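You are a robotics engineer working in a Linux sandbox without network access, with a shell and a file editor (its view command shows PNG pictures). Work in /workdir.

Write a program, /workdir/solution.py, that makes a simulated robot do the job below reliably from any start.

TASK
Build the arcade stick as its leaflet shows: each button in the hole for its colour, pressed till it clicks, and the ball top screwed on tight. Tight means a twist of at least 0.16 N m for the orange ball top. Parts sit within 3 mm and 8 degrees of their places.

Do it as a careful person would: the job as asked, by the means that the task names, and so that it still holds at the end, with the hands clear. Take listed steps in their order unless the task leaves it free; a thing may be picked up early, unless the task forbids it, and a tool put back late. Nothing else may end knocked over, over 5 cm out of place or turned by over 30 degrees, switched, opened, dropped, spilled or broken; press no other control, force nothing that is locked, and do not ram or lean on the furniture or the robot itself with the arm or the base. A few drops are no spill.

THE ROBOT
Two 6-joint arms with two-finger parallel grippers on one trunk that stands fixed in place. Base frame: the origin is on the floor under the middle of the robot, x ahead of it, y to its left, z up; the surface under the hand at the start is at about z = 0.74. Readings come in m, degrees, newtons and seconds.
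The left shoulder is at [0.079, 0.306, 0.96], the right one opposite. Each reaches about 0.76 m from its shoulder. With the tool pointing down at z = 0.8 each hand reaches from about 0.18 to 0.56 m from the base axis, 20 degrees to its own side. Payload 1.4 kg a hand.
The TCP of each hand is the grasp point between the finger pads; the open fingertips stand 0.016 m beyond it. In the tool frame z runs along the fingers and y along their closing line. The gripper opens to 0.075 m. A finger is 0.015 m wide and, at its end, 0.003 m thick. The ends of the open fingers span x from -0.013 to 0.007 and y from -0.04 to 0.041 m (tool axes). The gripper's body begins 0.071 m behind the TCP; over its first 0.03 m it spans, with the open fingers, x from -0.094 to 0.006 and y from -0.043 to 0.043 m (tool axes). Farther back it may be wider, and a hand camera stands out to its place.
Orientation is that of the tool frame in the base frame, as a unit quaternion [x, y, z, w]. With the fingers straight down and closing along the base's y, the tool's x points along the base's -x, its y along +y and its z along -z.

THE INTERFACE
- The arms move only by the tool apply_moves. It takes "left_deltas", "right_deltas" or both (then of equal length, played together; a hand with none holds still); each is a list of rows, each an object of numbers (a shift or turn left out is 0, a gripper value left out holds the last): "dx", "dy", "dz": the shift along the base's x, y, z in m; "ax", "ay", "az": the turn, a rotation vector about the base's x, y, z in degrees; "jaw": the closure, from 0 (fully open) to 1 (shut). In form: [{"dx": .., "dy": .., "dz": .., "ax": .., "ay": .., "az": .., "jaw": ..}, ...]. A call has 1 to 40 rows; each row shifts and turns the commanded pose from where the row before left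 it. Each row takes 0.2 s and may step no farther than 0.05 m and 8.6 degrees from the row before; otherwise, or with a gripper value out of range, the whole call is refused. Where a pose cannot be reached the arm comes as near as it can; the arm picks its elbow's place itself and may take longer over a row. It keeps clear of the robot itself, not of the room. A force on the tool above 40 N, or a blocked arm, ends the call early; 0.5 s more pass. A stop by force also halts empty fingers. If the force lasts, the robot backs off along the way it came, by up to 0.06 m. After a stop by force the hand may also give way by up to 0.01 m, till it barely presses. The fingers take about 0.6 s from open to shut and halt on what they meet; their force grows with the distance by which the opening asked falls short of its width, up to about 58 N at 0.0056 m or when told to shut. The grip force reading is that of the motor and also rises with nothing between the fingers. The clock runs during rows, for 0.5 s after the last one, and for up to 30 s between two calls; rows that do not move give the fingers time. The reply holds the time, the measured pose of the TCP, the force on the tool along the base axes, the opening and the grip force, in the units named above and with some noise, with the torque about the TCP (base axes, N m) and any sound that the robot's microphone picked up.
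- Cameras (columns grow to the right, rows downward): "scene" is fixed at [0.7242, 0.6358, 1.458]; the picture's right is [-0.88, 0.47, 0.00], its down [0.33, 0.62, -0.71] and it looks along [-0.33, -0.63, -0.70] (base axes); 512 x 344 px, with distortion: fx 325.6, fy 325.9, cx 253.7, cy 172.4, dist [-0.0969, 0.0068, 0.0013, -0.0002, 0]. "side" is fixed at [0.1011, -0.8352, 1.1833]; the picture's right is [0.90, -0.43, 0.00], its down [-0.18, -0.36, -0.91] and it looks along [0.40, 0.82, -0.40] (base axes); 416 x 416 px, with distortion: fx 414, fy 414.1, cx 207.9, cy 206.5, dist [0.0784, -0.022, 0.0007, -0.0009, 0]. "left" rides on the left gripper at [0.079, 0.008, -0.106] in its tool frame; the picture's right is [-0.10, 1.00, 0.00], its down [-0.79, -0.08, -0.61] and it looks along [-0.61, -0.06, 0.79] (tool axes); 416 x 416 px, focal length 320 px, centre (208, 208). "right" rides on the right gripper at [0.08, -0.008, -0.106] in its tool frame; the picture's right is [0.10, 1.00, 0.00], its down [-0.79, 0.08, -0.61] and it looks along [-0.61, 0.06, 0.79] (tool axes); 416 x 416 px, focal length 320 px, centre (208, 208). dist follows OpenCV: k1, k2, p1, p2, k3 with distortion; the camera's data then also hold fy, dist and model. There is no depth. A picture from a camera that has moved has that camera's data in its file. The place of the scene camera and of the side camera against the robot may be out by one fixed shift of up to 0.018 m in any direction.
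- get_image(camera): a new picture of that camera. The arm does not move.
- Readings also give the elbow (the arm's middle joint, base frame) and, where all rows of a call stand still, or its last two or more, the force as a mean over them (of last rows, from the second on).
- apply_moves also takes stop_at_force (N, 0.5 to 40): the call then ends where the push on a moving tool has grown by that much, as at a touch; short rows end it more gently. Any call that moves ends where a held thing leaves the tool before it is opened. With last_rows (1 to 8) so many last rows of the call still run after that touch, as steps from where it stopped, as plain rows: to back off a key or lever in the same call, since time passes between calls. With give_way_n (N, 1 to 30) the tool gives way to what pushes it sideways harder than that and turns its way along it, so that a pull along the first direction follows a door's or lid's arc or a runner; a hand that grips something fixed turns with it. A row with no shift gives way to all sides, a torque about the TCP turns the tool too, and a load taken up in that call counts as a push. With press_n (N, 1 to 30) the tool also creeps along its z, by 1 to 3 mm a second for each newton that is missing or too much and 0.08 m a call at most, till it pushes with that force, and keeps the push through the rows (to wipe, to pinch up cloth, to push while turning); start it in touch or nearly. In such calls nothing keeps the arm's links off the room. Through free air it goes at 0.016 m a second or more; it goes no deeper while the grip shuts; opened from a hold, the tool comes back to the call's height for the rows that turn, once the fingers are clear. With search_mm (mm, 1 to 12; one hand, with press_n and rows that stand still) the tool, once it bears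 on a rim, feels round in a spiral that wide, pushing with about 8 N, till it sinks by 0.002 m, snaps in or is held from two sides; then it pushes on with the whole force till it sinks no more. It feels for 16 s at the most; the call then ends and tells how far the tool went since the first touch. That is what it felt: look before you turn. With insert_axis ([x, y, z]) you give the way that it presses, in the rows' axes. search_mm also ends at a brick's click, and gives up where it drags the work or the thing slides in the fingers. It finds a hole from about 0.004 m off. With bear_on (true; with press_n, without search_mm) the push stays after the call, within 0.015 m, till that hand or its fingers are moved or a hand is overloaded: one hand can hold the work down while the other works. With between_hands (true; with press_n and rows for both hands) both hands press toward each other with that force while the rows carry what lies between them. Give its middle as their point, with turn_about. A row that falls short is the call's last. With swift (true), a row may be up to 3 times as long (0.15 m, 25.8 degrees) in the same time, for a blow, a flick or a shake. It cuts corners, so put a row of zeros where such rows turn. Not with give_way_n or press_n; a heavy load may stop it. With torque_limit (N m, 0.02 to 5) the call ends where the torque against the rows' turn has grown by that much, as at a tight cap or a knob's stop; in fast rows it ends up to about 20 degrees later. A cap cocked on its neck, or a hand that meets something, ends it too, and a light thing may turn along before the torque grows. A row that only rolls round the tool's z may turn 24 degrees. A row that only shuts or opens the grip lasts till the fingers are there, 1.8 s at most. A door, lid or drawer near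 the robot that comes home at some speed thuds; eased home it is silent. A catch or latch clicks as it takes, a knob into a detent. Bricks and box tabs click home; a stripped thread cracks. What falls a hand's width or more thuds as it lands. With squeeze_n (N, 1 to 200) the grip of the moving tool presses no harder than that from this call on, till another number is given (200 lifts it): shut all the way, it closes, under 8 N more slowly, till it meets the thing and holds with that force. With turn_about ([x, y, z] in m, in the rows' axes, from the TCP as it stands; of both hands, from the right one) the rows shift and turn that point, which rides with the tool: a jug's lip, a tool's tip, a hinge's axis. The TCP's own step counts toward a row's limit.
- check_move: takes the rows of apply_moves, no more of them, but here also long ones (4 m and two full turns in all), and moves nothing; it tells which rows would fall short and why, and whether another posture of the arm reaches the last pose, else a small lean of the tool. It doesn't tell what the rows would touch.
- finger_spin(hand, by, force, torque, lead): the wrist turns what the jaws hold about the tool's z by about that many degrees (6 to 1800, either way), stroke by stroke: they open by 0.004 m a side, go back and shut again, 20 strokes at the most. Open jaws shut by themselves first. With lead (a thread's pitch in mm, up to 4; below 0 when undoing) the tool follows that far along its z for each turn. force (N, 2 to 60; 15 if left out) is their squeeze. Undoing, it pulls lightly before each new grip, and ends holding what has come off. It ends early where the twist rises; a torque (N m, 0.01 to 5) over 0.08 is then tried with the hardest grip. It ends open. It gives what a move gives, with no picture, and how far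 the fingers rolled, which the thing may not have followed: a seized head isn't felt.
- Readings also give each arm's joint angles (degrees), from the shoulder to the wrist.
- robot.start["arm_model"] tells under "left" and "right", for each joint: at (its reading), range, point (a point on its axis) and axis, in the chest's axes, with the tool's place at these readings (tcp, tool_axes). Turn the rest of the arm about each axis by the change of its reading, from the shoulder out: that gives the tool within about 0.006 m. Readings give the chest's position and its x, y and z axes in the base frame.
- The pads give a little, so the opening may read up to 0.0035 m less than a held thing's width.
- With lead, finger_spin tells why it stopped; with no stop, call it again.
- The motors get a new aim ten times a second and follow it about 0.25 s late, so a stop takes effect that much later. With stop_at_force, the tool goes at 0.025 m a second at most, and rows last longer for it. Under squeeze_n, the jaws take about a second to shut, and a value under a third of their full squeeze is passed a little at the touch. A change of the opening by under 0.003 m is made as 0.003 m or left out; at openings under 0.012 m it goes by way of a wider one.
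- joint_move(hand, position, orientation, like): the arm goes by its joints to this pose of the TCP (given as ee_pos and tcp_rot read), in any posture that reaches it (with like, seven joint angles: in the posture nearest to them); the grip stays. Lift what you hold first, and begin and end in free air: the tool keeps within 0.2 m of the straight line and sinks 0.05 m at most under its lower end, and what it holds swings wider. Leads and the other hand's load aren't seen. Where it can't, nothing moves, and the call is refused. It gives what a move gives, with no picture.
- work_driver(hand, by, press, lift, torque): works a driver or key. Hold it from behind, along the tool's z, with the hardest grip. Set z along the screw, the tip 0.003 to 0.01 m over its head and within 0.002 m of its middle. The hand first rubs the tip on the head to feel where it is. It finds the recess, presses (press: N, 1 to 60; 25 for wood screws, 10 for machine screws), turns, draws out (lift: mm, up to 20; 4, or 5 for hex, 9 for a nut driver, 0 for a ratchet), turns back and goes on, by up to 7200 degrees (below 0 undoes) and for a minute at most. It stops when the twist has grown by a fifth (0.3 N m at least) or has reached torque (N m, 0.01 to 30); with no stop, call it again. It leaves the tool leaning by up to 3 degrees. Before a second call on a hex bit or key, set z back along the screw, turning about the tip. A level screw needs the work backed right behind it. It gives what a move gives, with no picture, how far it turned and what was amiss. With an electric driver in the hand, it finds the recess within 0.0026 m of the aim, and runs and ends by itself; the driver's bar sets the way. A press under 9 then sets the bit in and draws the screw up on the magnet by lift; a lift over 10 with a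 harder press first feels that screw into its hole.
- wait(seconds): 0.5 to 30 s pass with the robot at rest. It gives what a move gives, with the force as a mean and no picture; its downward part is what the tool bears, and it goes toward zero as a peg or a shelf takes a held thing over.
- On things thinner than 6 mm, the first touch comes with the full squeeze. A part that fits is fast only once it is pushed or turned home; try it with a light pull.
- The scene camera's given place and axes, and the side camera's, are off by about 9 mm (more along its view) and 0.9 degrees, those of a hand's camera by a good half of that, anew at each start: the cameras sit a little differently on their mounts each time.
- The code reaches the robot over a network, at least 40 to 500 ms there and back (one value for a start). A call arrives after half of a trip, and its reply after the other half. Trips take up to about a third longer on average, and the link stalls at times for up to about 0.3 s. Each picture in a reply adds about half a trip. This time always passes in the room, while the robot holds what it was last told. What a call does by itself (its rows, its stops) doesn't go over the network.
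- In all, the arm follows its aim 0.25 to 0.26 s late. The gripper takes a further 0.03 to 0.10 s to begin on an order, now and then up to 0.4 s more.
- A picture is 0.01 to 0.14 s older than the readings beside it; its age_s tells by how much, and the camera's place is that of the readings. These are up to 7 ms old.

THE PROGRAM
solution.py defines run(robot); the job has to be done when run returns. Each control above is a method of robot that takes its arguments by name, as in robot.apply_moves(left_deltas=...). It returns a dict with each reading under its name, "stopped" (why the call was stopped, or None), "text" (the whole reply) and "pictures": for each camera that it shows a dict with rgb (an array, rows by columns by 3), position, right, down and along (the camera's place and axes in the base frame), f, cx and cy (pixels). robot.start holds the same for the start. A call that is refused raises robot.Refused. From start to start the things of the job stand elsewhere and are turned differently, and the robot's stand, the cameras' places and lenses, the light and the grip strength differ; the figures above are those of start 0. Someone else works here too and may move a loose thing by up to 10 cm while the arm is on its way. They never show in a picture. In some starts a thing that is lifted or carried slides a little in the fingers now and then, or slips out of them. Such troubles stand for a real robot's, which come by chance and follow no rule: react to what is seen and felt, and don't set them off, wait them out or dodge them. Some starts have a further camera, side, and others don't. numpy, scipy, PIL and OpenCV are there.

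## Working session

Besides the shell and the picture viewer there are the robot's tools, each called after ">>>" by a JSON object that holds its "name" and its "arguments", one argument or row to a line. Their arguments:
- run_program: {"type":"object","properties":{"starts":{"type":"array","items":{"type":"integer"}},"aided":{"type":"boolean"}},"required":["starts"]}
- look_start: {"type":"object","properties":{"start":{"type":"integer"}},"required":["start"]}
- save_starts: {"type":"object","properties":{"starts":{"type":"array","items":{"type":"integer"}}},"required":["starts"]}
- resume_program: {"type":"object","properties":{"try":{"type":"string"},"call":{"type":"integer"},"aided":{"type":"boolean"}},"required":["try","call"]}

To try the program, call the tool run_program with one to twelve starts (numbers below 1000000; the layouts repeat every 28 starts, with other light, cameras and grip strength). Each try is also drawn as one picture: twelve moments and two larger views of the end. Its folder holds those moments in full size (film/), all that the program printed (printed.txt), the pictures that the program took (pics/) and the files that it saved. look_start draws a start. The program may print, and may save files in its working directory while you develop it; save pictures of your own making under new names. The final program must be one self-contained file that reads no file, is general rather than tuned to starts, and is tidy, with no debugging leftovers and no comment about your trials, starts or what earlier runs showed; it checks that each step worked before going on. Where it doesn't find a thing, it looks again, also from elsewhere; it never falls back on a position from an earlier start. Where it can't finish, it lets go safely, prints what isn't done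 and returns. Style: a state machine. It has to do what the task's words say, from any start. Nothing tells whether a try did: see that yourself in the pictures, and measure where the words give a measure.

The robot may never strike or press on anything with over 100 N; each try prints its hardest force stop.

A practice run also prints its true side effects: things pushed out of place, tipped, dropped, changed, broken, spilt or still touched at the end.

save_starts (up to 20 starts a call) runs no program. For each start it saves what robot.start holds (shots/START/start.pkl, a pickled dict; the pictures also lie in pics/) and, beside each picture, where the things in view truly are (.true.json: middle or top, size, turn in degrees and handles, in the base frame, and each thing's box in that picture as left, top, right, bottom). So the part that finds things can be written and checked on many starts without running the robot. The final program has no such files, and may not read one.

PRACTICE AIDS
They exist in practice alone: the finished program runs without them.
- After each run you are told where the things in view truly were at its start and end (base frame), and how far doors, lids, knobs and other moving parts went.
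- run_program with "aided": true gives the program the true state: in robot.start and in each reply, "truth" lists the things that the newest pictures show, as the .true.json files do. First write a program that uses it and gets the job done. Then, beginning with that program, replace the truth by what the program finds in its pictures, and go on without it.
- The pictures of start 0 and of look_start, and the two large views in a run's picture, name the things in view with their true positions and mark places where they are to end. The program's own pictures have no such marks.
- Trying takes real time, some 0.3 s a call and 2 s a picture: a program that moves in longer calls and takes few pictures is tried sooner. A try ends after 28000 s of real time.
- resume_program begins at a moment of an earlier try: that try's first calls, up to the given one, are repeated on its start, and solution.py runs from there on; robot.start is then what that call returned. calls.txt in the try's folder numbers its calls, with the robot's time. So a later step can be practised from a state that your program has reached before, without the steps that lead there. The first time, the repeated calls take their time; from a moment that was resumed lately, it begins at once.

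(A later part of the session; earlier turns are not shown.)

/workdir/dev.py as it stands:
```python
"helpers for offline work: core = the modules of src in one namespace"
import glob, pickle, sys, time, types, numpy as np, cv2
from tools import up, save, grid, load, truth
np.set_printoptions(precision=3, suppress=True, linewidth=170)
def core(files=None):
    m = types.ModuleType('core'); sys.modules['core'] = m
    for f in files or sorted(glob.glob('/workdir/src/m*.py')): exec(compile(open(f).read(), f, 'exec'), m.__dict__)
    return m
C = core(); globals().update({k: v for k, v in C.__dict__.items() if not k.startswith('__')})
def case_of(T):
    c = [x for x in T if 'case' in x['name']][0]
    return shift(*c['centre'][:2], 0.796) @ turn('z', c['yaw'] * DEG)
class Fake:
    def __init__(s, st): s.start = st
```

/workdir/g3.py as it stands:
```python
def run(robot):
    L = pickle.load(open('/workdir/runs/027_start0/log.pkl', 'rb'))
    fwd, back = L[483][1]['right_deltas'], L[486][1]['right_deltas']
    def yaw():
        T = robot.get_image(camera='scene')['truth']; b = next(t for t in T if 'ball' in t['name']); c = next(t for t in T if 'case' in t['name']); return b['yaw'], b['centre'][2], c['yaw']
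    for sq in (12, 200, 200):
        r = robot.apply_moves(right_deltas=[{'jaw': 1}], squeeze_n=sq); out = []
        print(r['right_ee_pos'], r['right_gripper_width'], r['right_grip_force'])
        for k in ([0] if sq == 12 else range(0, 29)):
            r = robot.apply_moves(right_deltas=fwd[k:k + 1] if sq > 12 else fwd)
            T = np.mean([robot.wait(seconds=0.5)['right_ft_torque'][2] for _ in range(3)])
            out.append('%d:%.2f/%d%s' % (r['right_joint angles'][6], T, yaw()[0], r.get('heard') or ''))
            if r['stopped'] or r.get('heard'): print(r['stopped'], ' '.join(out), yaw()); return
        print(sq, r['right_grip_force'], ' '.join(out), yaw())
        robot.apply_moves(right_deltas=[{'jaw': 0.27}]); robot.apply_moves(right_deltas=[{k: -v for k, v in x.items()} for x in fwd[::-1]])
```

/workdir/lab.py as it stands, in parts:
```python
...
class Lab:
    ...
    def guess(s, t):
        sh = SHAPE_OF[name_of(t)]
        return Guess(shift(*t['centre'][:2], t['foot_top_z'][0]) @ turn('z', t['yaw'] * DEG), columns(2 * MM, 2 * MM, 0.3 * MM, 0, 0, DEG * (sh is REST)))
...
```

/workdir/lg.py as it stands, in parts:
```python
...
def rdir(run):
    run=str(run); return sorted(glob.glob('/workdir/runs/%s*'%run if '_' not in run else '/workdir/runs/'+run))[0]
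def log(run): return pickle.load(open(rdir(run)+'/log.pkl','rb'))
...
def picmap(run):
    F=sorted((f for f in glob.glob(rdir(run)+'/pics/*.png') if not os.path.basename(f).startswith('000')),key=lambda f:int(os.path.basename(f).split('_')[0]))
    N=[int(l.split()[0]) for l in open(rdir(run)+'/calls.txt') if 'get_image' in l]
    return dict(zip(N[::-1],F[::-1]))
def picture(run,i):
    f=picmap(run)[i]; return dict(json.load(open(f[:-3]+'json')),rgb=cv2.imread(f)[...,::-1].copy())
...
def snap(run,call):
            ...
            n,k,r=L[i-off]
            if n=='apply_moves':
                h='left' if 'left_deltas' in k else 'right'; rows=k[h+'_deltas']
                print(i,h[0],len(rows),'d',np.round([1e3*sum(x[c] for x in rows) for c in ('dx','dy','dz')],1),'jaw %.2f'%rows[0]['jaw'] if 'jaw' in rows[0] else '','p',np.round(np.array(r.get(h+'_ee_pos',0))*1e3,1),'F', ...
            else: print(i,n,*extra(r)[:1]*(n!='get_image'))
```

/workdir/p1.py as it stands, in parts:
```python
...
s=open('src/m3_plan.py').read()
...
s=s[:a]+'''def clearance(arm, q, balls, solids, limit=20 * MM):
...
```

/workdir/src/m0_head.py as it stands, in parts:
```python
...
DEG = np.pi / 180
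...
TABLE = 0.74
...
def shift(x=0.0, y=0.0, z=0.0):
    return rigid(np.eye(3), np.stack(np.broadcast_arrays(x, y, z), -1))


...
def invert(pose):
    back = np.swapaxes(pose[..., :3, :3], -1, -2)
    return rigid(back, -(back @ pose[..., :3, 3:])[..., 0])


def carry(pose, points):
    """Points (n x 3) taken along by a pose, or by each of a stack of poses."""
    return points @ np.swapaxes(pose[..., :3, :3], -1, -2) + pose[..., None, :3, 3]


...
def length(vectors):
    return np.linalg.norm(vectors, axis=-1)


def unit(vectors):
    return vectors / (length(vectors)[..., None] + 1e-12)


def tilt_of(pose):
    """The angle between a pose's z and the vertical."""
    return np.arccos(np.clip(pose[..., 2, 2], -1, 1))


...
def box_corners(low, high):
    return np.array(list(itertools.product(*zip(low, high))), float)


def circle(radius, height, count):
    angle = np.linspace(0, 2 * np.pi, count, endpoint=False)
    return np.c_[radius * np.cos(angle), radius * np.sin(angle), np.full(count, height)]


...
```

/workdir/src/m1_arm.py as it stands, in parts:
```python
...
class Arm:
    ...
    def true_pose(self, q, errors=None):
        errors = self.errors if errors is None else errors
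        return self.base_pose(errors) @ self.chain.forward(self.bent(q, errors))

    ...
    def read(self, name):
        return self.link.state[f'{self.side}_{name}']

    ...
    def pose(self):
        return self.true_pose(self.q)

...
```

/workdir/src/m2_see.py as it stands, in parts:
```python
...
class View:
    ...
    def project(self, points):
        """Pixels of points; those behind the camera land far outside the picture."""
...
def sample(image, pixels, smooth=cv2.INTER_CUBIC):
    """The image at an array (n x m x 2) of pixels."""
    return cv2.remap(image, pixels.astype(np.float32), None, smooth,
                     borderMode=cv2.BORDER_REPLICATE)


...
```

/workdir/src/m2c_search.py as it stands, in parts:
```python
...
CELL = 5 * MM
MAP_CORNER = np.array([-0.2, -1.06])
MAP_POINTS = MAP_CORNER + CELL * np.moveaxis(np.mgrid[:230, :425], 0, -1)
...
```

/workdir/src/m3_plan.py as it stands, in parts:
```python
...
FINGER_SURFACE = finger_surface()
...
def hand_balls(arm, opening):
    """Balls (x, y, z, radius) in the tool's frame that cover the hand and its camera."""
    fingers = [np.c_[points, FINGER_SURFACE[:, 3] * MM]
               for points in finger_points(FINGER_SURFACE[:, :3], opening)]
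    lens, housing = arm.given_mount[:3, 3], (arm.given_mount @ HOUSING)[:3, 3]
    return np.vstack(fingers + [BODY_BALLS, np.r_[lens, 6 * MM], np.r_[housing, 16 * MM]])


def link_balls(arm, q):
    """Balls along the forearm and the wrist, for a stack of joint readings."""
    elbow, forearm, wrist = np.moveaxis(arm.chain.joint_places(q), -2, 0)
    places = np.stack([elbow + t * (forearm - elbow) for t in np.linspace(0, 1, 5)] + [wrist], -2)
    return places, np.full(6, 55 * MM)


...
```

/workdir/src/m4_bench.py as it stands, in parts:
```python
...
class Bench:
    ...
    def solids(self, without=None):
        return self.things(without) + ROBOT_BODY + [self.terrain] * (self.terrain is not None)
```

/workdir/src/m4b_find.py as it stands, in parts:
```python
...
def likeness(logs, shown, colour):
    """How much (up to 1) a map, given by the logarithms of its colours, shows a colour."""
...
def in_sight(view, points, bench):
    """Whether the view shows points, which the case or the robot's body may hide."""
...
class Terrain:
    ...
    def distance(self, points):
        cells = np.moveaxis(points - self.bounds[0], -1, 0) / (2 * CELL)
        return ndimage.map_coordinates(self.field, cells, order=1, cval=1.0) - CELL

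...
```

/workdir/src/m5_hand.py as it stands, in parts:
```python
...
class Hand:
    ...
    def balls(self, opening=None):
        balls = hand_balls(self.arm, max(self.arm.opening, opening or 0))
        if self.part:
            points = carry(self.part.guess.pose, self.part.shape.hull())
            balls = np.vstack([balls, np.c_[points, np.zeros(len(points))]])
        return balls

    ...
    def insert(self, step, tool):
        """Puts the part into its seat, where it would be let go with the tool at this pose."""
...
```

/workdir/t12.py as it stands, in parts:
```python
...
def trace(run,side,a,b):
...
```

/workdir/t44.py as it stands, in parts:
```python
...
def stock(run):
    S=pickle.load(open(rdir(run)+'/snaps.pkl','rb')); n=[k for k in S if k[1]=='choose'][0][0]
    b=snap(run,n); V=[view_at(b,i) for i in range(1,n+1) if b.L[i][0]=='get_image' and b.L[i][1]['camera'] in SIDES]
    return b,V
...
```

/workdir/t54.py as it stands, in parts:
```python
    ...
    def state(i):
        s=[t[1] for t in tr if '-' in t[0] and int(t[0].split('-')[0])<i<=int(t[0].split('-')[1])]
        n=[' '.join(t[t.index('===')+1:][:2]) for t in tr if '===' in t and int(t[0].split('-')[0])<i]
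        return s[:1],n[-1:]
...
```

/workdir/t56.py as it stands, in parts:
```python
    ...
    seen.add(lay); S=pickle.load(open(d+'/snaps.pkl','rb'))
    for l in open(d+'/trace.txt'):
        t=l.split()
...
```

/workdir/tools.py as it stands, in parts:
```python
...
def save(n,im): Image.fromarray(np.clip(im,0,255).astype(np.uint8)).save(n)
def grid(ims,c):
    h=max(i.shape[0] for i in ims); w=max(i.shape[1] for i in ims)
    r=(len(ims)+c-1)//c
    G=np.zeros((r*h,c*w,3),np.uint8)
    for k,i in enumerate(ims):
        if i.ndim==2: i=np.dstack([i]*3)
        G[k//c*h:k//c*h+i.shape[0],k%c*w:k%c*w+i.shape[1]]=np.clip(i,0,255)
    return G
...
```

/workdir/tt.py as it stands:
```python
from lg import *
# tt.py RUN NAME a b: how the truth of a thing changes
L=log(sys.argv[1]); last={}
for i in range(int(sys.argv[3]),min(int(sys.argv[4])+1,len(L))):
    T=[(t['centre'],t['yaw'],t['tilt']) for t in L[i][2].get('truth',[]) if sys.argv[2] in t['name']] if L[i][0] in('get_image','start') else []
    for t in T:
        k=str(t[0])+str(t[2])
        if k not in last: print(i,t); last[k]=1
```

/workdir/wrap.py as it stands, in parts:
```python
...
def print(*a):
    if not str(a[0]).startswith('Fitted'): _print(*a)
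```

View /workdir/v/a.png

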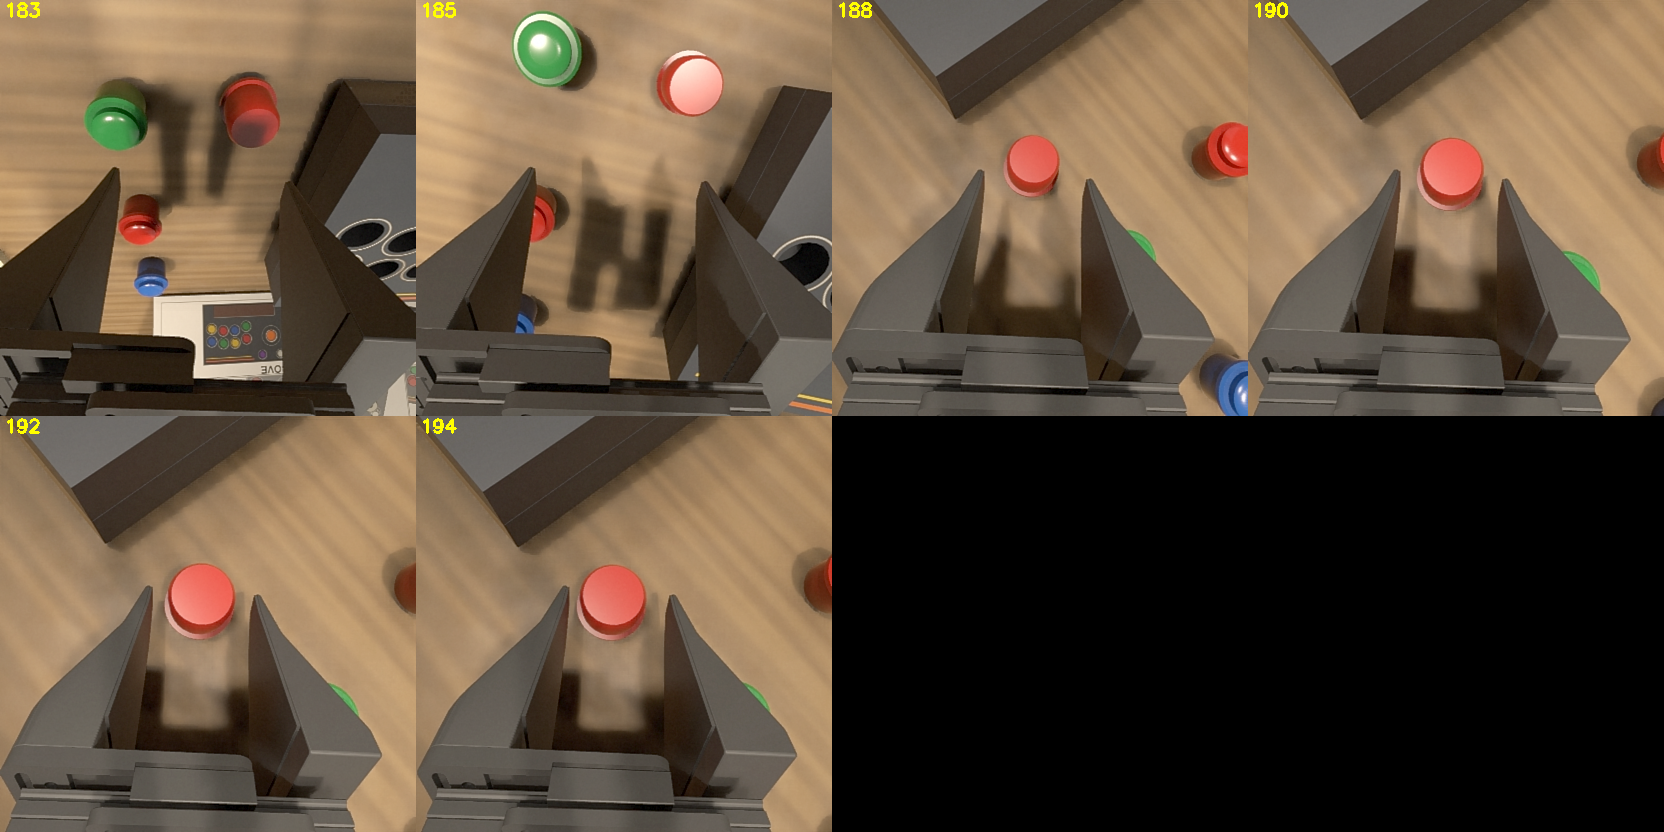

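```bash
cd /workdir; grep -n "def finger_points" -A32 src/m2_see.py; cat > t58.py <<'E'
from lg import *
b=snap('036_start56',185); L=b.L; arm=b.hands[1].arm
for x in L[1:194]: b.link.state.update(x[2])
g=shift(0.417,-0.379,0.74); P=carry(invert(arm.pose)@g,np.vstack([circle(17.05e-3,23.8e-3,12),circle(12.5e-3,29.9e-3,12),[[0,0,.033]]]))
print(arm.opening); print((P*1e3).round(0))
print([ (p.name,p.guess.pose[:3,3]) for p in b.bench.loose if 'green' in p.name])
print(FINGER_SURFACE.round(1).tolist())
E
python3 t58.py
```

```text
173:def finger_points(points, opening):
174-    """Points of a finger (mm; y from its pad outward) for both fingers, in the tool's frame."""
175-    points = np.array(points, float) * MM + [0, opening / 2, 0]
176-    return [points, points * [1, -1, 1]]
177-
178-
179-def hand_pieces(opening):
180-    """Convex pieces that cover the hand as its camera sees it."""
181-    tip = [(6, 0, 15.5), (-6, 0, 15.5), (6, 3, 15), (-6, 3, 15), (-10.6, 0, 10), (6, 8.6, -16),
182-           (6, 0, -16), (-30.3, 0, -20)]
183-    root = [(6, 8.6, -16), (6, 0, -16), (-30.3, 0, -20), (6, 14.5, -28), (6, 24, -50),
184-            (6, 32, -72), (6, -2, -72), (-65, 0, -72)]
185-    body = box_corners((-94, -60, -100), (6, 60, -62)) * MM
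186-    return finger_points(tip, opening) + finger_points(root, opening) + [body]
187-
188-
189-FINGER_EDGES = [((-30.3, 0, -20), (-10.6, 0, 10), 14), ((-3, 0, 15), (4, 0, 15), 3),
190-                ((6, 3.8, 8), (6, 8.6, -16), 14), ((5.85, 14.5, -28), (6.3, 23.2, -50), 8)]
191-
192-
193-def find_finger_edges(view, pose, reach):
194-    """The outline of the dark fingers against what is brighter."""
195-    local = np.vstack([np.linspace(a, b, n) for a, b, n in FINGER_EDGES])
196-    tangents = np.vstack([np.tile(unit(np.subtract(b, a)), (n, 1)) for a, b, n in FINGER_EDGES])
197-    points = np.vstack(finger_points(local, view.opening))
198-    tangents = np.vstack([tangents, tangents * [-1, 1, -1]])
199-    pixels, normals = normals_of(view, carry(pose, points), tangents @ pose[:3, :3].T)
200-    offsets = np.arange(-reach - 1, reach + 1.01, 0.25)
201-    values = profiles(view.grey, pixels, normals, offsets)
202-    rise = values[:, 8:] - values[:, :-8]
203-    _, offset = peaks(rise, offsets[4:-4])
204-    good = rise.max(1) > 8
205-    return Edges(points[good], (pixels + offset[:, None] * normals)[good], normals[good], len(good))
0.0451
[[-22.  66. -16.]
 [-19.  58. -13.]
 [-19.  49. -13.]
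 [-23.  42. -16.]
 [-28.  38. -22.]
 [-34.  38. -28.]
 [-39.  43. -34.]
 [-42.  50. -37.]
 [-42.  59. -36.]
 [-39.  67. -33.]
 [-33.  71. -27.]
 [-27.  71. -21.]
 [-20.  63. -22.]
 [-18.  57. -20.]
 [-18.  51. -20.]
 [-20.  45. -22.]
 [-24.  42. -27.]
 [-29.  42. -31.]
 [-33.  46. -35.]
 [-35.  51. -38.]
 [-34.  58. -37.]
 [-32.  63. -35.]
 [-28.  66. -31.]
 [-24.  66. -26.]
 [-24.  54. -31.]]
[('green button', array([ 0.419, -0.382,  0.739])), ('green button', array([0.292, 0.098, 0.74 ]))]
[[6.5, 3.0, 16.0, 0.0], [6.5, 0.0, 16.0, 0.0], [-0.2, 3.0, 16.0, 0.0], [-7.0, 3.0, 16.0, 0.0], [-7.0, 0.0, 16.0, 0.0], [6.5, 3.6, 10.0, 0.0], [6.5, 0.0, 10.0, 0.0], [0.7, 3.6, 10.0, 0.0], [-5.2, 3.6, 10.0, 0.0], [-11.0, 3.6, 10.0, 0.0], [-11.0, 0.0, 10.0, 0.0], [6.5, 4.8, 3.0, 0.0], [6.5, 0.0, 3.0, 0.0], [1.0, 4.8, 3.0, 0.0], [-4.5, 4.8, 3.0, 0.0], [-10.0, 4.8, 3.0, 0.0], [-15.5, 4.8, 3.0, 0.0], [-15.5, 0.0, 3.0, 0.0], [6.5, 6.4, -5.0, 0.8], [6.5, 0.0, -5.0, 0.8], [-0.3, 6.3, -5.0, 0.8], [-7.1, 6.2, -5.0, 0.8], [-13.9, 6.1, -5.0, 0.8], [-20.6, 6.0, -5.0, 0.8], [-20.6, 0.0, -5.0, 0.8], [6.5, 8.2, -14.0, 1.6], [6.5, 0.0, -14.0, 1.6], [-1.7, 7.6, -14.0, 1.6], [-10.0, 7.1, -14.0, 1.6], [-18.2, 6.6, -14.0, 1.6], [-26.4, 6.0, -14.0, 1.6], [-26.4, 0.0, -14.0, 1.6], [6.5, 12.5, -24.0, 2.5], [6.5, 0.0, -24.0, 2.5], [-3.4, 10.9, -24.0, 2.5], [-13.2, 9.3, -24.0, 2.5], [-23.1, 7.6, -24.0, 2.5], [-33.0, 6.0, -24.0, 2.5], [-33.0, 0.0, -24.0, 2.5], [6.5, 17.6, -36.0, 3.7], [6.5, 0.0, -36.0, 3.7], [-5.4, 14.7, -36.0, 3.7], [-17.3, 11.8, -36.0, 3.7], [-29.2, 8.9, -36.0, 3.7], [-41.1, 6.0, -36.0, 3.7], [-41.1, 0.0, -36.0, 3.7], [6.5, 23.0, -50.0, 5.0], [6.5, 0.0, -50.0, 5.0], [-7.8, 18.8, -50.0, 5.0], [-22.0, 14.5, -50.0, 5.0], [-36.3, 10.2, -50.0, 5.0], [-50.5, 6.0, -50.0, 5.0], [-50.5, 0.0, -50.0, 5.0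], [6.5, 23.0, -64.0, 5.0], [6.5, 0.0, -64.0, 5.0], [-10.1, 18.8, -64.0, 5.0], [-26.7, 14.5, -64.0, 5.0], [-43.3, 10.2, -64.0, 5.0], [-60.0, 6.0, -64.0, 5.0], [-60.0, 0.0, -64.0, 5.0]]
```

```bash
cd /workdir; cat >> t58.py <<'E'
for i in (189,191,193):
    b.link.state.update(L[i][2]); F=np.array(arm.read('wrist_force')); T=np.array(arm.read('ft_torque')); R=arm.pose[:3,:3]
    r=np.cross(F,T)/(F@F); print(i,F,T,'tool: r',(R.T@r*1e3).round(0),'dir',(R.T@unit(F)).round(2), 'base',arm.pose[:3,3]+r)
print(carry(arm.pose,box_corners((-.094,-.043,-.101),(.006,.043,-.071))))
print(arm.pose)
E
python3 t58.py | tail -16; python3 tt.py 036_start56 'green arc' 186 204 
```

```text
[[6.5, 3.0, 16.0, 0.0], [6.5, 0.0, 16.0, 0.0], [-0.2, 3.0, 16.0, 0.0], [-7.0, 3.0, 16.0, 0.0], [-7.0, 0.0, 16.0, 0.0], [6.5, 3.6, 10.0, 0.0], [6.5, 0.0, 10.0, 0.0], [0.7, 3.6, 10.0, 0.0], [-5.2, 3.6, 10.0, 0.0], [-11.0, 3.6, 10.0, 0.0], [-11.0, 0.0, 10.0, 0.0], [6.5, 4.8, 3.0, 0.0], [6.5, 0.0, 3.0, 0.0], [1.0, 4.8, 3.0, 0.0], [-4.5, 4.8, 3.0, 0.0], [-10.0, 4.8, 3.0, 0.0], [-15.5, 4.8, 3.0, 0.0], [-15.5, 0.0, 3.0, 0.0], [6.5, 6.4, -5.0, 0.8], [6.5, 0.0, -5.0, 0.8], [-0.3, 6.3, -5.0, 0.8], [-7.1, 6.2, -5.0, 0.8], [-13.9, 6.1, -5.0, 0.8], [-20.6, 6.0, -5.0, 0.8], [-20.6, 0.0, -5.0, 0.8], [6.5, 8.2, -14.0, 1.6], [6.5, 0.0, -14.0, 1.6], [-1.7, 7.6, -14.0, 1.6], [-10.0, 7.1, -14.0, 1.6], [-18.2, 6.6, -14.0, 1.6], [-26.4, 6.0, -14.0, 1.6], [-26.4, 0.0, -14.0, 1.6], [6.5, 12.5, -24.0, 2.5], [6.5, 0.0, -24.0, 2.5], [-3.4, 10.9, -24.0, 2.5], [-13.2, 9.3, -24.0, 2.5], [-23.1, 7.6, -24.0, 2.5], [-33.0, 6.0, -24.0, 2.5], [-33.0, 0.0, -24.0, 2.5], [6.5, 17.6, -36.0, 3.7], [6.5, 0.0, -36.0, 3.7], [-5.4, 14.7, -36.0, 3.7], [-17.3, 11.8, -36.0, 3.7], [-29.2, 8.9, -36.0, 3.7], [-41.1, 6.0, -36.0, 3.7], [-41.1, 0.0, -36.0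, 3.7], [6.5, 23.0, -50.0, 5.0], [6.5, 0.0, -50.0, 5.0], [-7.8, 18.8, -50.0, 5.0], [-22.0, 14.5, -50.0, 5.0], [-36.3, 10.2, -50.0, 5.0], [-50.5, 6.0, -50.0, 5.0], [-50.5, 0.0, -50.0, 5.0], [6.5, 23.0, -64.0, 5.0], [6.5, 0.0, -64.0, 5.0], [-10.1, 18.8, -64.0, 5.0], [-26.7, 14.5, -64.0, 5.0], [-43.3, 10.2, -64.0, 5.0], [-60.0, 6.0, -64.0, 5.0], [-60.0, 0.0, -64.0, 5.0]]
189 [-0.8  0.8  1.1] [-0.02  0.   -0.03] tool: r [ -9.   6. -19.] dir [ 0.48 -0.72 -0.5 ] base [ 0.391 -0.336  0.783]
191 [-8.9 -0.3 18.3] [-1.85  1.29 -0.85] tool: r [-98.  33. -59.] dir [ 0.42 -0.29 -0.86] base [ 0.35  -0.412  0.739]
193 [-16.6  -1.4  34.2] [-3.16  2.54 -1.29] tool: r [-95.  25. -54.] dir [ 0.42 -0.28 -0.87] base [ 0.349 -0.402  0.737]
[[ 0.278 -0.377  0.771]
 [ 0.294 -0.362  0.75 ]
 [ 0.337 -0.439  0.77 ]
 [ 0.353 -0.424  0.75 ]
 [ 0.328 -0.329  0.843]
 [ 0.344 -0.314  0.823]
 [ 0.387 -0.392  0.843]
 [ 0.403 -0.377  0.822]]
[[ 0.5    0.688  0.526  0.408]
 [ 0.472 -0.726  0.501 -0.313]
 [ 0.726 -0.002 -0.688  0.769]
 [ 0.     0.     0.     1.   ]]
188 ([0.417, -0.379, 0.756], -136.0, 0)
188 ([0.295, 0.099, 0.756], -25.0, 0)
201 ([0.425, -0.385, 0.756], -136.0, 0)
```

```bash
cd /workdir; cat > t59.py <<'E'
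from lg import *
R=[]; G=[]
for d in sorted(sum((glob.glob('/workdir/runs/%s*'%r) for r in sys.argv[1:]),[])):
    run=d.split('/')[-1]; L=log(run); name=''
    for l in open(d+'/trace.txt'):
        t=l.split()
        if '===' in t: name=' '.join(t[t.index('===')+1:][:2])
        if t[1]=='pick':
            a,z=map(int,t[0].split('-'))
            for i in range(a+1,z):
                n,k,r=L[i]
                if n=='apply_moves' and L[i+1][0]=='get_image':
                    h='left' if 'left_deltas' in k else 'right'
                    R.append((r[h+'_wrist_force'][2],length(np.array(r[h+'_wrist_force'])),run,i,name)); G.append(r[h+'_grip_force'])
R.sort(reverse=True); print(len(R),np.percentile([x[0] for x in R],[1,50,90,99]),np.percentile(G,[50,99,100]))
for x in R[:30]: print(x)
E
python3 t59.py 034 035 036
```

```text
1967 [-1.2    0.2    0.9    7.536] [0.1 0.2 0.5]
(35.0, np.float64(36.63509246610414), '036_start56', 534, 'shaft cover')
(34.3, np.float64(34.76406190306305), '036_start59', 277, 'green button')
(34.2, np.float64(38.04155622473928), '036_start56', 193, 'red button')
(27.8, np.float64(28.90743848908097), '036_start56', 532, 'shaft cover')
(26.4, np.float64(26.676019193275444), '036_start59', 275, 'green button')
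(20.4, np.float64(21.606017680266763), '036_start56', 530, 'shaft cover')
(18.3, np.float64(20.351658409083033), '036_start56', 191, 'red button')
(16.0, np.float64(16.524527224704492), '034_start21', 176, 'yellow button')
(15.9, np.float64(16.082910184416253), '036_start59', 273, 'green button')
(15.3, np.float64(15.456390264224051), '036_start59', 241, 'green button')
(14.1, np.float64(14.52618325645109), '035_start49', 174, 'yellow button')
(12.8, np.float64(13.814847085653899), '034_start26', 517, 'palm rest')
(12.8, np.float64(13.183702059740277), '036_start59', 239, 'green button')
(11.4, np.float64(12.48839461259933), '036_start56', 528, 'shaft cover')
(10.3, np.float64(10.664895686315925), '036_start59', 237, 'green button')
(9.8, np.float64(9.922197337283714), '036_start71', 500, 'dust washer')
(9.2, np.float64(9.346657156438337), '036_start66', 570, 'dust washer')
(8.5, np.float64(8.654478609367523), '036_start58', 994, 'ball top')
(8.2, np.float64(8.495292814258965), '034_start21', 174, 'yellow button')
(7.8, np.float64(7.89746794865291), '036_start71', 539, 'dust washer')
(7.4, np.float64(7.95361553005927), '034_start26', 515, 'palm rest')
(7.4, np.float64(7.6164296097318465), '036_start58', 992, 'ball top')
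(7.1, np.float64(7.150524456289902), '036_start71', 498, 'dust washer')
(7.0, np.float64(7.060453243241541), '036_start66', 528, 'dust washer')
(6.8, np.float64(7.078135347674555), '035_start49', 172, 'yellow button')
(6.7, np.float64(7.57495874576225), '035_start69', 329, 'blue button')
(6.6, np.float64(6.66783323126786), '036_start71', 537, 'dust washer')
(6.3, np.float64(6.5467549213331635), '036_start59', 271, 'green button')
(5.8, np.float64(5.838664230798), '036_start66', 566, 'dust washer')
(5.6, np.float64(5.7775427302617155), '036_start66', 568, 'dust washer')
```

```bash
cd /workdir; cat > t60.py <<'E'
from lg import *
# where the contacts are: the point of the line of action that is closest to some thing
for run,i in [('034_start21',176),('035_start49',174),('034_start26',517),('035_start69',329),('036_start59',277),('036_start59',241),('036_start58',994),('036_start71',500),('036_start56',534)]:
    b=snap(run,i); L=b.L
    for x in L[1:i+1]: b.link.state.update(x[2])
    arm=b.hands['right_deltas' in L[i][1]].arm; F=np.array(arm.read('wrist_force')); T=np.array(arm.read('ft_torque')); R=arm.pose[:3,:3]
    r=np.cross(F,T)/(F@F); print(run,i,'tcp',arm.pose[:3,3],'F',F,'tool: r',(R.T@r*1e3).round(0),'dir',(R.T@unit(F)).round(2), 'base',arm.pose[:3,3]+r,'part',b.part.place, 'tilt %.0f'%(tilt_of(b.part.guess.pose)/DEG))
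    q=arm.q; balls=hand_balls(arm,arm.opening); P=carry(arm.true_pose(q),balls[:,:3]); links,lr=link_balls(arm,q[None])
    P=np.vstack([P,links[0]]); r=np.r_[balls[:,3],lr]; S=b.bench.solids(b.part)
    D=np.array([s.distance(P)-r for s in S]+[P[:,2]-TABLE-r]); out=[]
    for k in np.argsort(D.min(1))[:2]:
        j=D[k].argmin(); s=S[k] if k<len(S) else 'table'
        out.append('%s ball %s %.1f'%(s if k==len(S) else s.pose[:3,3].round(3) if isinstance(s,Solid) else 'terrain',(balls[j]*1e3).round(0) if j<len(balls) else j-len(P),D[k,j]*1e3))
    print('     lean %.0f'%(180-tilt_of(arm.pose)/DEG),' | '.join(out))
E
python3 t60.py; python3 - <<'E'
import sys; sys.path.insert(0,'/workdir')
from lg import *
ims=[]
for run,i in [('034_start21',177),('035_start49',175),('034_start26',518),('035_start69',330),('036_start59',278),('036_start59',242),('036_start58',995),('036_start71',501)]:
    im=picture(run,i)['rgb']; im=(255*(im/255.)**0.7).astype(np.uint8); cv2.putText(im,run+' '+str(i),(4,16),0,0.6,(255,255,0),2); ims.append(im)
save('/workdir/v/a.png',grid(ims,4))
E
```

```text
034_start21 176 tcp [0.184 0.308 0.78 ] F [ 0.5 -4.1 16. ] tool: r [-63.  42. -29.] dir [ 0.28 -0.23 -0.93] base [0.26  0.337 0.785] part [0.18  0.309 0.762] tilt 0
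     lean 21 [0.06  0.3   0.935] ball [  94.    9. -124.   16.] 2.8 | [0.364 0.373 0.768] ball [-51.  29. -50.   5.] 10.7
035_start49 174 tcp [0.184 0.308 0.779] F [-1.4 -3.2 14.1] tool: r [-60.  39. -36.] dir [ 0.39 -0.22 -0.89] base [0.26  0.333 0.792] part [0.18  0.309 0.762] tilt 0
     lean 21 [0.06  0.3   0.935] ball [  94.    9. -125.   16.] 1.8 | [0.363 0.374 0.768] ball [-51.  29. -50.   5.] 10.4
034_start26 517 tcp [0.489 0.328 0.772] F [-5.1  1.  12.8] tool: r [  7. -21.  -5.] dir [ 0.04  0.25 -0.97] base [0.493 0.306 0.776] part [0.522 0.336 0.749] tilt 0
     lean 15 table ball [ 7. 29. 16.  0.] 15.3 | [0.06  0.3   0.935] ball -6 146.9
035_start69 329 tcp [ 0.542 -0.277  0.764] F [-3.2 -1.5  6.7] tool: r [-91.  14. -68.] dir [ 0.5  -0.43 -0.75] base [ 0.563 -0.388  0.749] part [ 0.536 -0.263  0.75 ] tilt 180
     lean 44 table ball [ -7. -26.  16.   0.] 7.7 | [ 0.472 -0.092  0.768] ball [ 7. 26. 16.  0.] 72.5
036_start59 277 tcp [ 0.408 -0.413  0.786] F [-3.3 -4.6 34.3] tool: r [-85. -42. -60.] dir [ 0.55  0.08 -0.83] base [ 0.417 -0.524  0.772] part [ 0.407 -0.401  0.757] tilt 82
     lean 40 table ball [ -7. -26.  16.   0.] 23.6 | terrain ball [-72. -28. -94.  33.] 56.0
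036_start59 241 tcp [ 0.412 -0.419  0.775] F [-0.9 -2.  15.3] tool: r [-90. -23. -41.] dir [ 0.43 -0.1  -0.9 ] base [ 0.417 -0.519  0.762] part [ 0.41  -0.411  0.757] tilt 82
     lean 32 table ball [-7. 26. 16.  0.] 17.0 | terrain ball [-72. -28. -94.  33.] 57.5
036_start58 994 tcp [ 0.29  -0.089  0.765] F [-1.2  1.1  8.5] tool: r [-88. -42. -60.] dir [ 0.47  0.24 -0.85] base [0.271 0.022 0.748] part [ 0.295 -0.095  0.757] tilt 161
     lean 40 [0.028 0.    0.838] ball -1 -0.1 | table ball [ -7. -26.  16.   0.] 3.8
036_start71 500 tcp [0.444 0.452 0.759] F [-1.5 -0.4  9.8] tool: r [ 1. 22.  1.] dir [ 0.15  0.02 -0.99] base [0.435 0.473 0.758] part [0.438 0.45  0.741] tilt 0
     lean 0 table ball [  7. -30.  16.   0.] 2.9 | [0.383 0.25  0.768] ball [  7. -44. -36.   4.] 5.3
036_start56 534 tcp [0.493 0.146 0.764] F [-10.8  -0.7  35. ] tool: r [ 114.   10. -109.] dir [-0.66 -0.23 -0.71] base [0.391 0.263 0.735] part [0.495 0.137 0.749] tilt 90
     lean 54 [0.436 0.281 0.749] ball [  94.    9. -125.   16.] -12.7 | table ball [  94.    9. -125.   16.] 4.5
```

View /workdir/v/a.png

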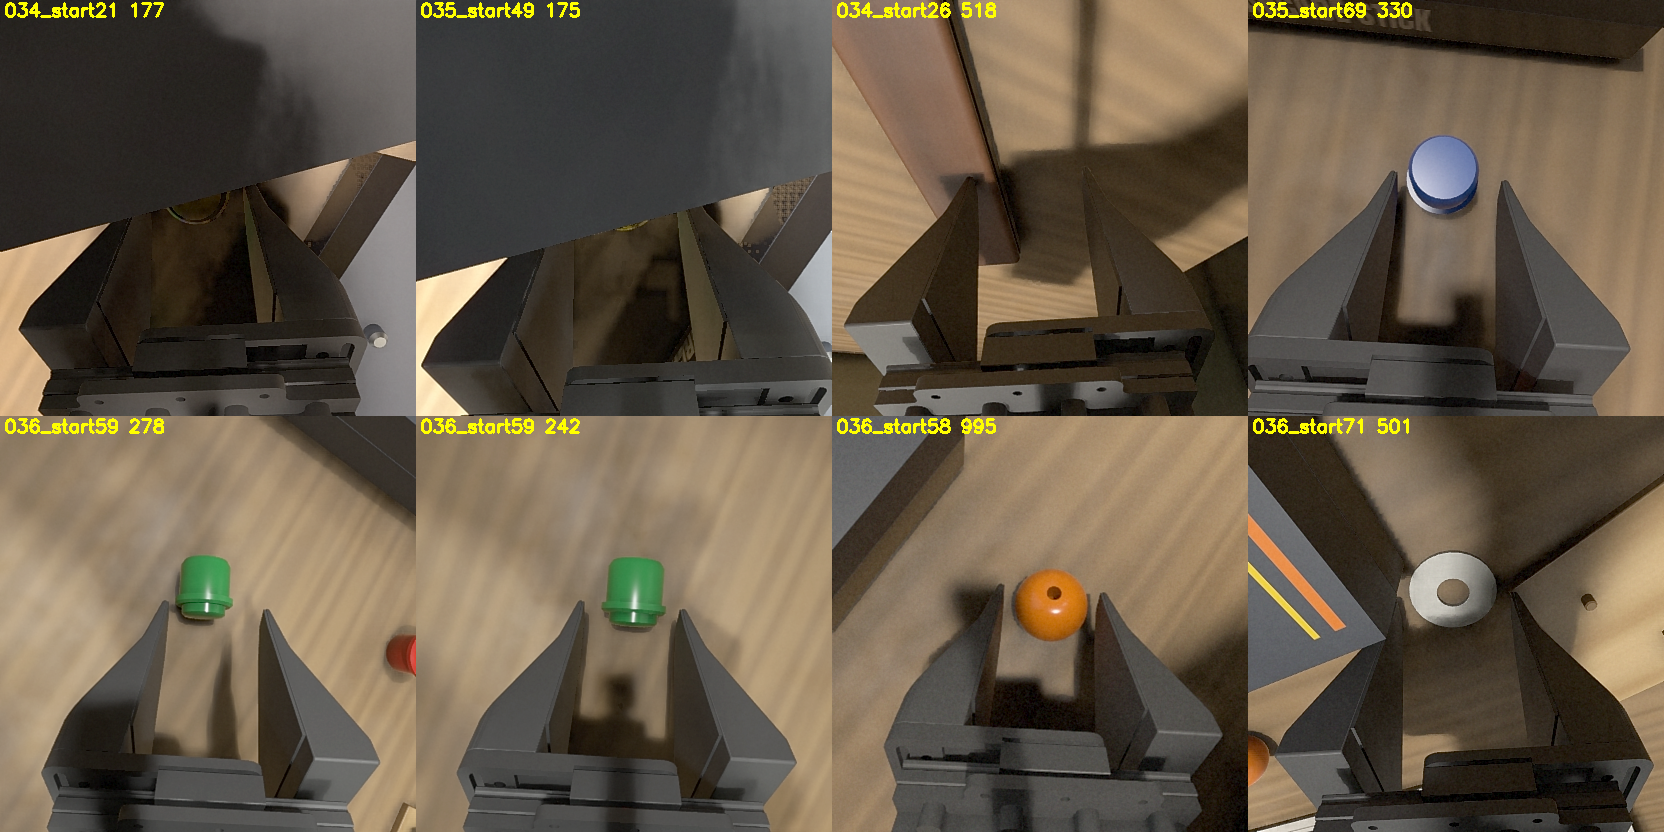

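```bash
cd /workdir; cat t44.py; cat > t61.py <<'E'
from lg import *
# terrain's distance to the pickup's top in each run
ims=[]
for d in sorted(sum((glob.glob('/workdir/runs/%s*'%r) for r in sys.argv[1:]),[])):
    run=d.split('/')[-1]; b=snap(run,130); t=b.bench.terrain
    P=[x for x in b.L[0][2]['truth'] if 'pickup' in x['name']]
    print(run,[(x['centre'],x['size'],(t.distance(np.array([[*x['centre'][:2],0.774]]))*1e3).round(0)) for x in P])
    h=(t.field<=0).sum(2); im=np.dstack([np.clip(cv2.resize(np.float32(h),t.bare.shape[::-1],interpolation=0)*30,0,255),t.bare*120,t.firm*120]).astype(np.uint8)
    for x in b.L[0][2]['truth']: cv2.circle(im,tuple(np.int32((np.array(x['centre'][:2])-MAP_CORNER)/CELL)[::-1]),3,(255,255,0),1)
    im=np.ascontiguousarray(im[::-1,::-1]); cv2.putText(im,run,(3,12),0,0.45,(255,255,255),1); ims.append(im)
save('v/a.png',grid(ims[:12],4))
E
python3 t61.py 036
```

```text
from lg import *
import os
def stock(run):
    S=pickle.load(open(rdir(run)+'/snaps.pkl','rb')); n=[k for k in S if k[1]=='choose'][0][0]
    b=snap(run,n); V=[view_at(b,i) for i in range(1,n+1) if b.L[i][0]=='get_image' and b.L[i][1]['camera'] in SIDES]
    return b,V
def tmap(bench,t,txt):
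    H=(t.field<=0).sum(2)*2*CELL; H=cv2.resize(H.astype(np.float32),t.bare.shape[::-1],interpolation=0)
    im=np.dstack([np.clip(H/0.15,0,1)*255, t.bare*120, (H>0)*100]).astype(np.uint8)
    for p in bench.loose:
        for q in carry(p.guess.pose,p.shape.hull()): i,j=((q[:2]-MAP_CORNER)/CELL).round().astype(int); im[i,j]=255
    for q in carry(bench.case,np.c_[np.random.uniform(-1,1,(6000,2))*CASE_HALF,np.zeros(6000)]): i,j=((q[:2]-MAP_CORNER)/CELL).round().astype(int); im[i,j]=150
    im=np.ascontiguousarray(im[::-1,::-1]); cv2.putText(im,txt,(3,222),0,0.45,(255,255,0),1); return im
RUNS=["033_start9","030_start4","030_start1","033_start27","033_start14","033_start21","031_start15","033_start19","033_start11","030_start5","031_start13","033_start7"]
if __name__=='__main__':
  ims=[]
  for run in RUNS[:20]:
    b,V=stock(run); bench=b.bench
    pts=np.dstack([MAP_POINTS,np.full(MAP_POINTS.shape[:2],TABLE)]); out=[]
    for side in SIDES:
        T=[]
        for v in V:
            if v.arm.side!=side: continue
            P=pts[bench.terrain.firm][::7]; sh=in_sight(v,P,bench); lg=np.log(sample(v.rgb,v.project(P)[None],cv2.INTER_LINEAR)[0]+8)[sh]
            T.append(lg[:,::2]-lg[:,1:2])
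        out.append(np.median(np.vstack(T),0).round(2))
    print(run,*out)
    ims.append(tmap(bench,Terrain(V,bench) if len(sys.argv)>1 else bench.terrain,run))
  save('v/a.png',grid(ims,4))
036_start56 [([0.43, -0.54, 0.757], [0.038, 0.07, 0.034], array([-1.]))]
036_start57 [([0.48, -0.44, 0.757], [0.038, 0.07, 0.034], array([129.]))]
036_start58 [([0.43, -0.44, 0.757], [0.038, 0.07, 0.034], array([65.]))]
036_start59 [([0.43, -0.54, 0.757], [0.038, 0.07, 0.034], array([75.]))]
036_start60 [([0.43, -0.54, 0.757], [0.038, 0.07, 0.034], array([75.]))]
036_start62 [([0.43, -0.54, 0.757], [0.038, 0.07, 0.034], array([75.]))]
036_start64 [([0.43, -0.54, 0.757], [0.038, 0.07, 0.034], array([-1.]))]
036_start66 []
036_start67 [([0.43, -0.54, 0.757], [0.038, 0.07, 0.034], array([75.]))]
036_start68 [([0.43, -0.44, 0.757], [0.038, 0.07, 0.034], array([65.]))]
036_start71 []
036_start73 [([0.43, -0.49, 0.757], [0.038, 0.07, 0.034], array([65.]))]
```

View /workdir/v/a.png

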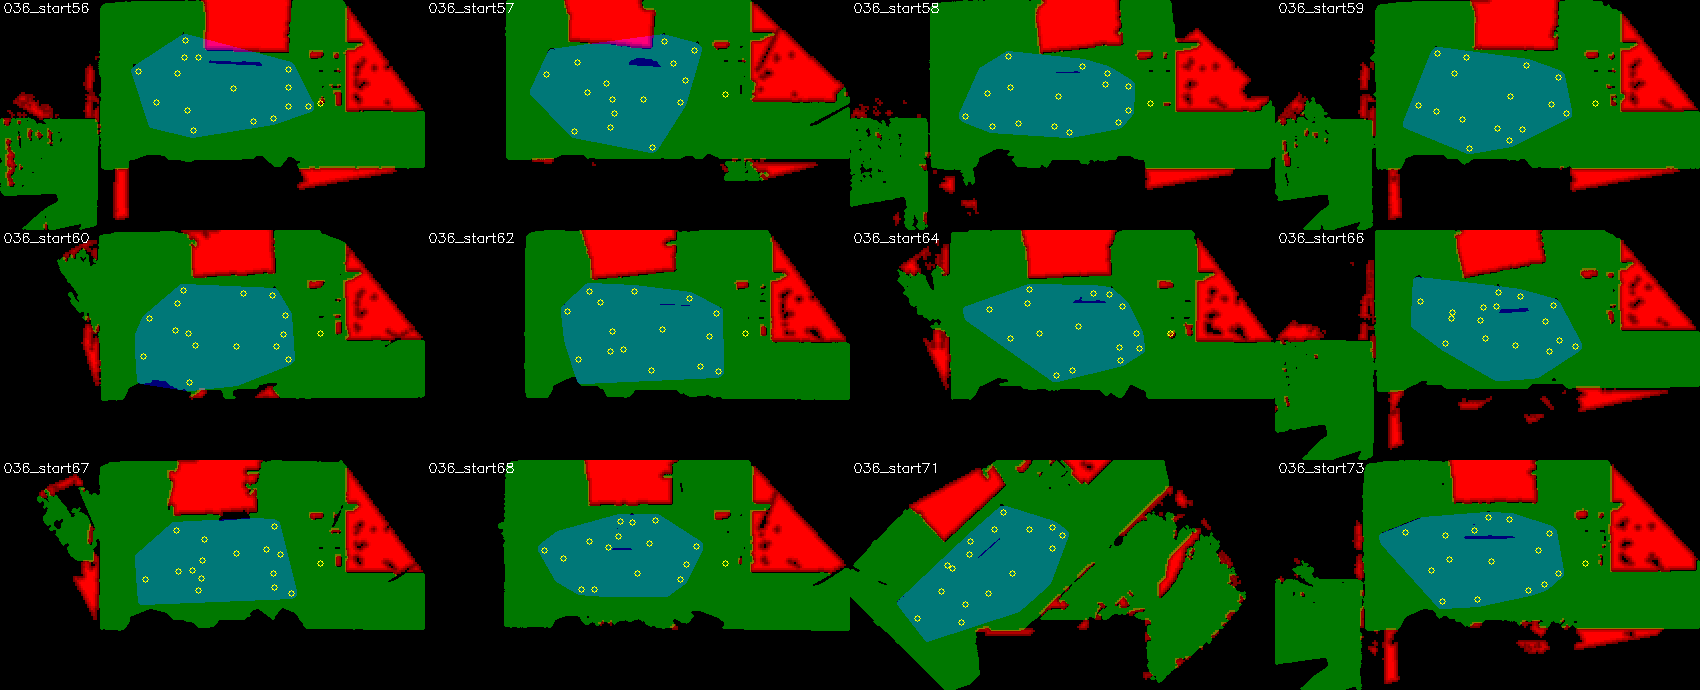

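```bash
cd /workdir; cat > t62.py <<'E'
from lg import *
from t44 import stock
ims=[]
for run in ['036_start57','036_start58','036_start59','036_start62','036_start68','036_start73']:
    b,V=stock(run); bench=b.bench
    c=np.array(next(x for x in b.L[0][2]['truth'] if 'pickup' in x['name'])['centre']); c[2]=TABLE
    P=c+np.array([(x,y,0) for x in (-.02,0,.02) for y in (-.01,0,.01)]); out=[]
    pts=np.dstack([MAP_POINTS,np.full(MAP_POINTS.shape[:2],TABLE)])
    n=0
    for v in V:
        if not in_sight(v,P,bench).all(): continue
        lg=np.log(sample(v.rgb,v.project(P)[None],cv2.INTER_LINEAR)[0]+8)
        sh=in_sight(v,pts,bench); al=np.log(sample(v.rgb,v.project(pts),cv2.INTER_LINEAR)+8); w=likeness(al,sh,'wood')[sh]>0.4
        out.append('%.1f/%.1f (%.2f)'%(np.median(lg.mean(1)),np.median(al[sh][w].mean(1)),np.median(likeness(lg[None],None,'wood'))))
        if n<2:
            im=(255*(v.rgb/255.).clip(0,1)**0.7).astype(np.uint8); cv2.circle(im,tuple(np.int32(v.project(c[None])[0])),30,(255,0,255),1); ims.append(im); n+=1
    print(run,*out)
save('v/a.png',grid(ims,4))
E
python3 t62.py
```

```text
036_start57 3.3/4.8 (0.49) 4.0/4.9 (0.09) 4.3/4.9 (0.05) 4.2/4.8 (0.02) 3.2/4.7 (0.35)
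036_start58 3.3/4.7 (0.43) 3.9/4.7 (0.02) 3.8/4.7 (0.68) 4.2/4.8 (0.06) 4.2/4.6 (0.07)
036_start59 3.3/4.6 (0.58) 4.2/4.8 (0.00) 3.7/4.7 (0.60) 3.9/4.7 (0.58) 3.9/4.7 (0.00) 3.3/4.8 (0.54)
036_start62 3.6/4.6 (0.46) 3.9/4.5 (0.01) 3.2/4.6 (0.65) 3.1/4.6 (0.74)
036_start68 3.3/4.8 (0.35) 3.6/4.6 (0.00) 4.1/4.6 (0.07) 4.0/4.7 (0.04) 4.0/4.6 (0.03) 3.3/4.8 (0.38)
036_start73 3.4/4.9 (0.39) 3.9/4.6 (0.01) 3.8/4.7 (0.22) 4.0/4.5 (0.03)
```

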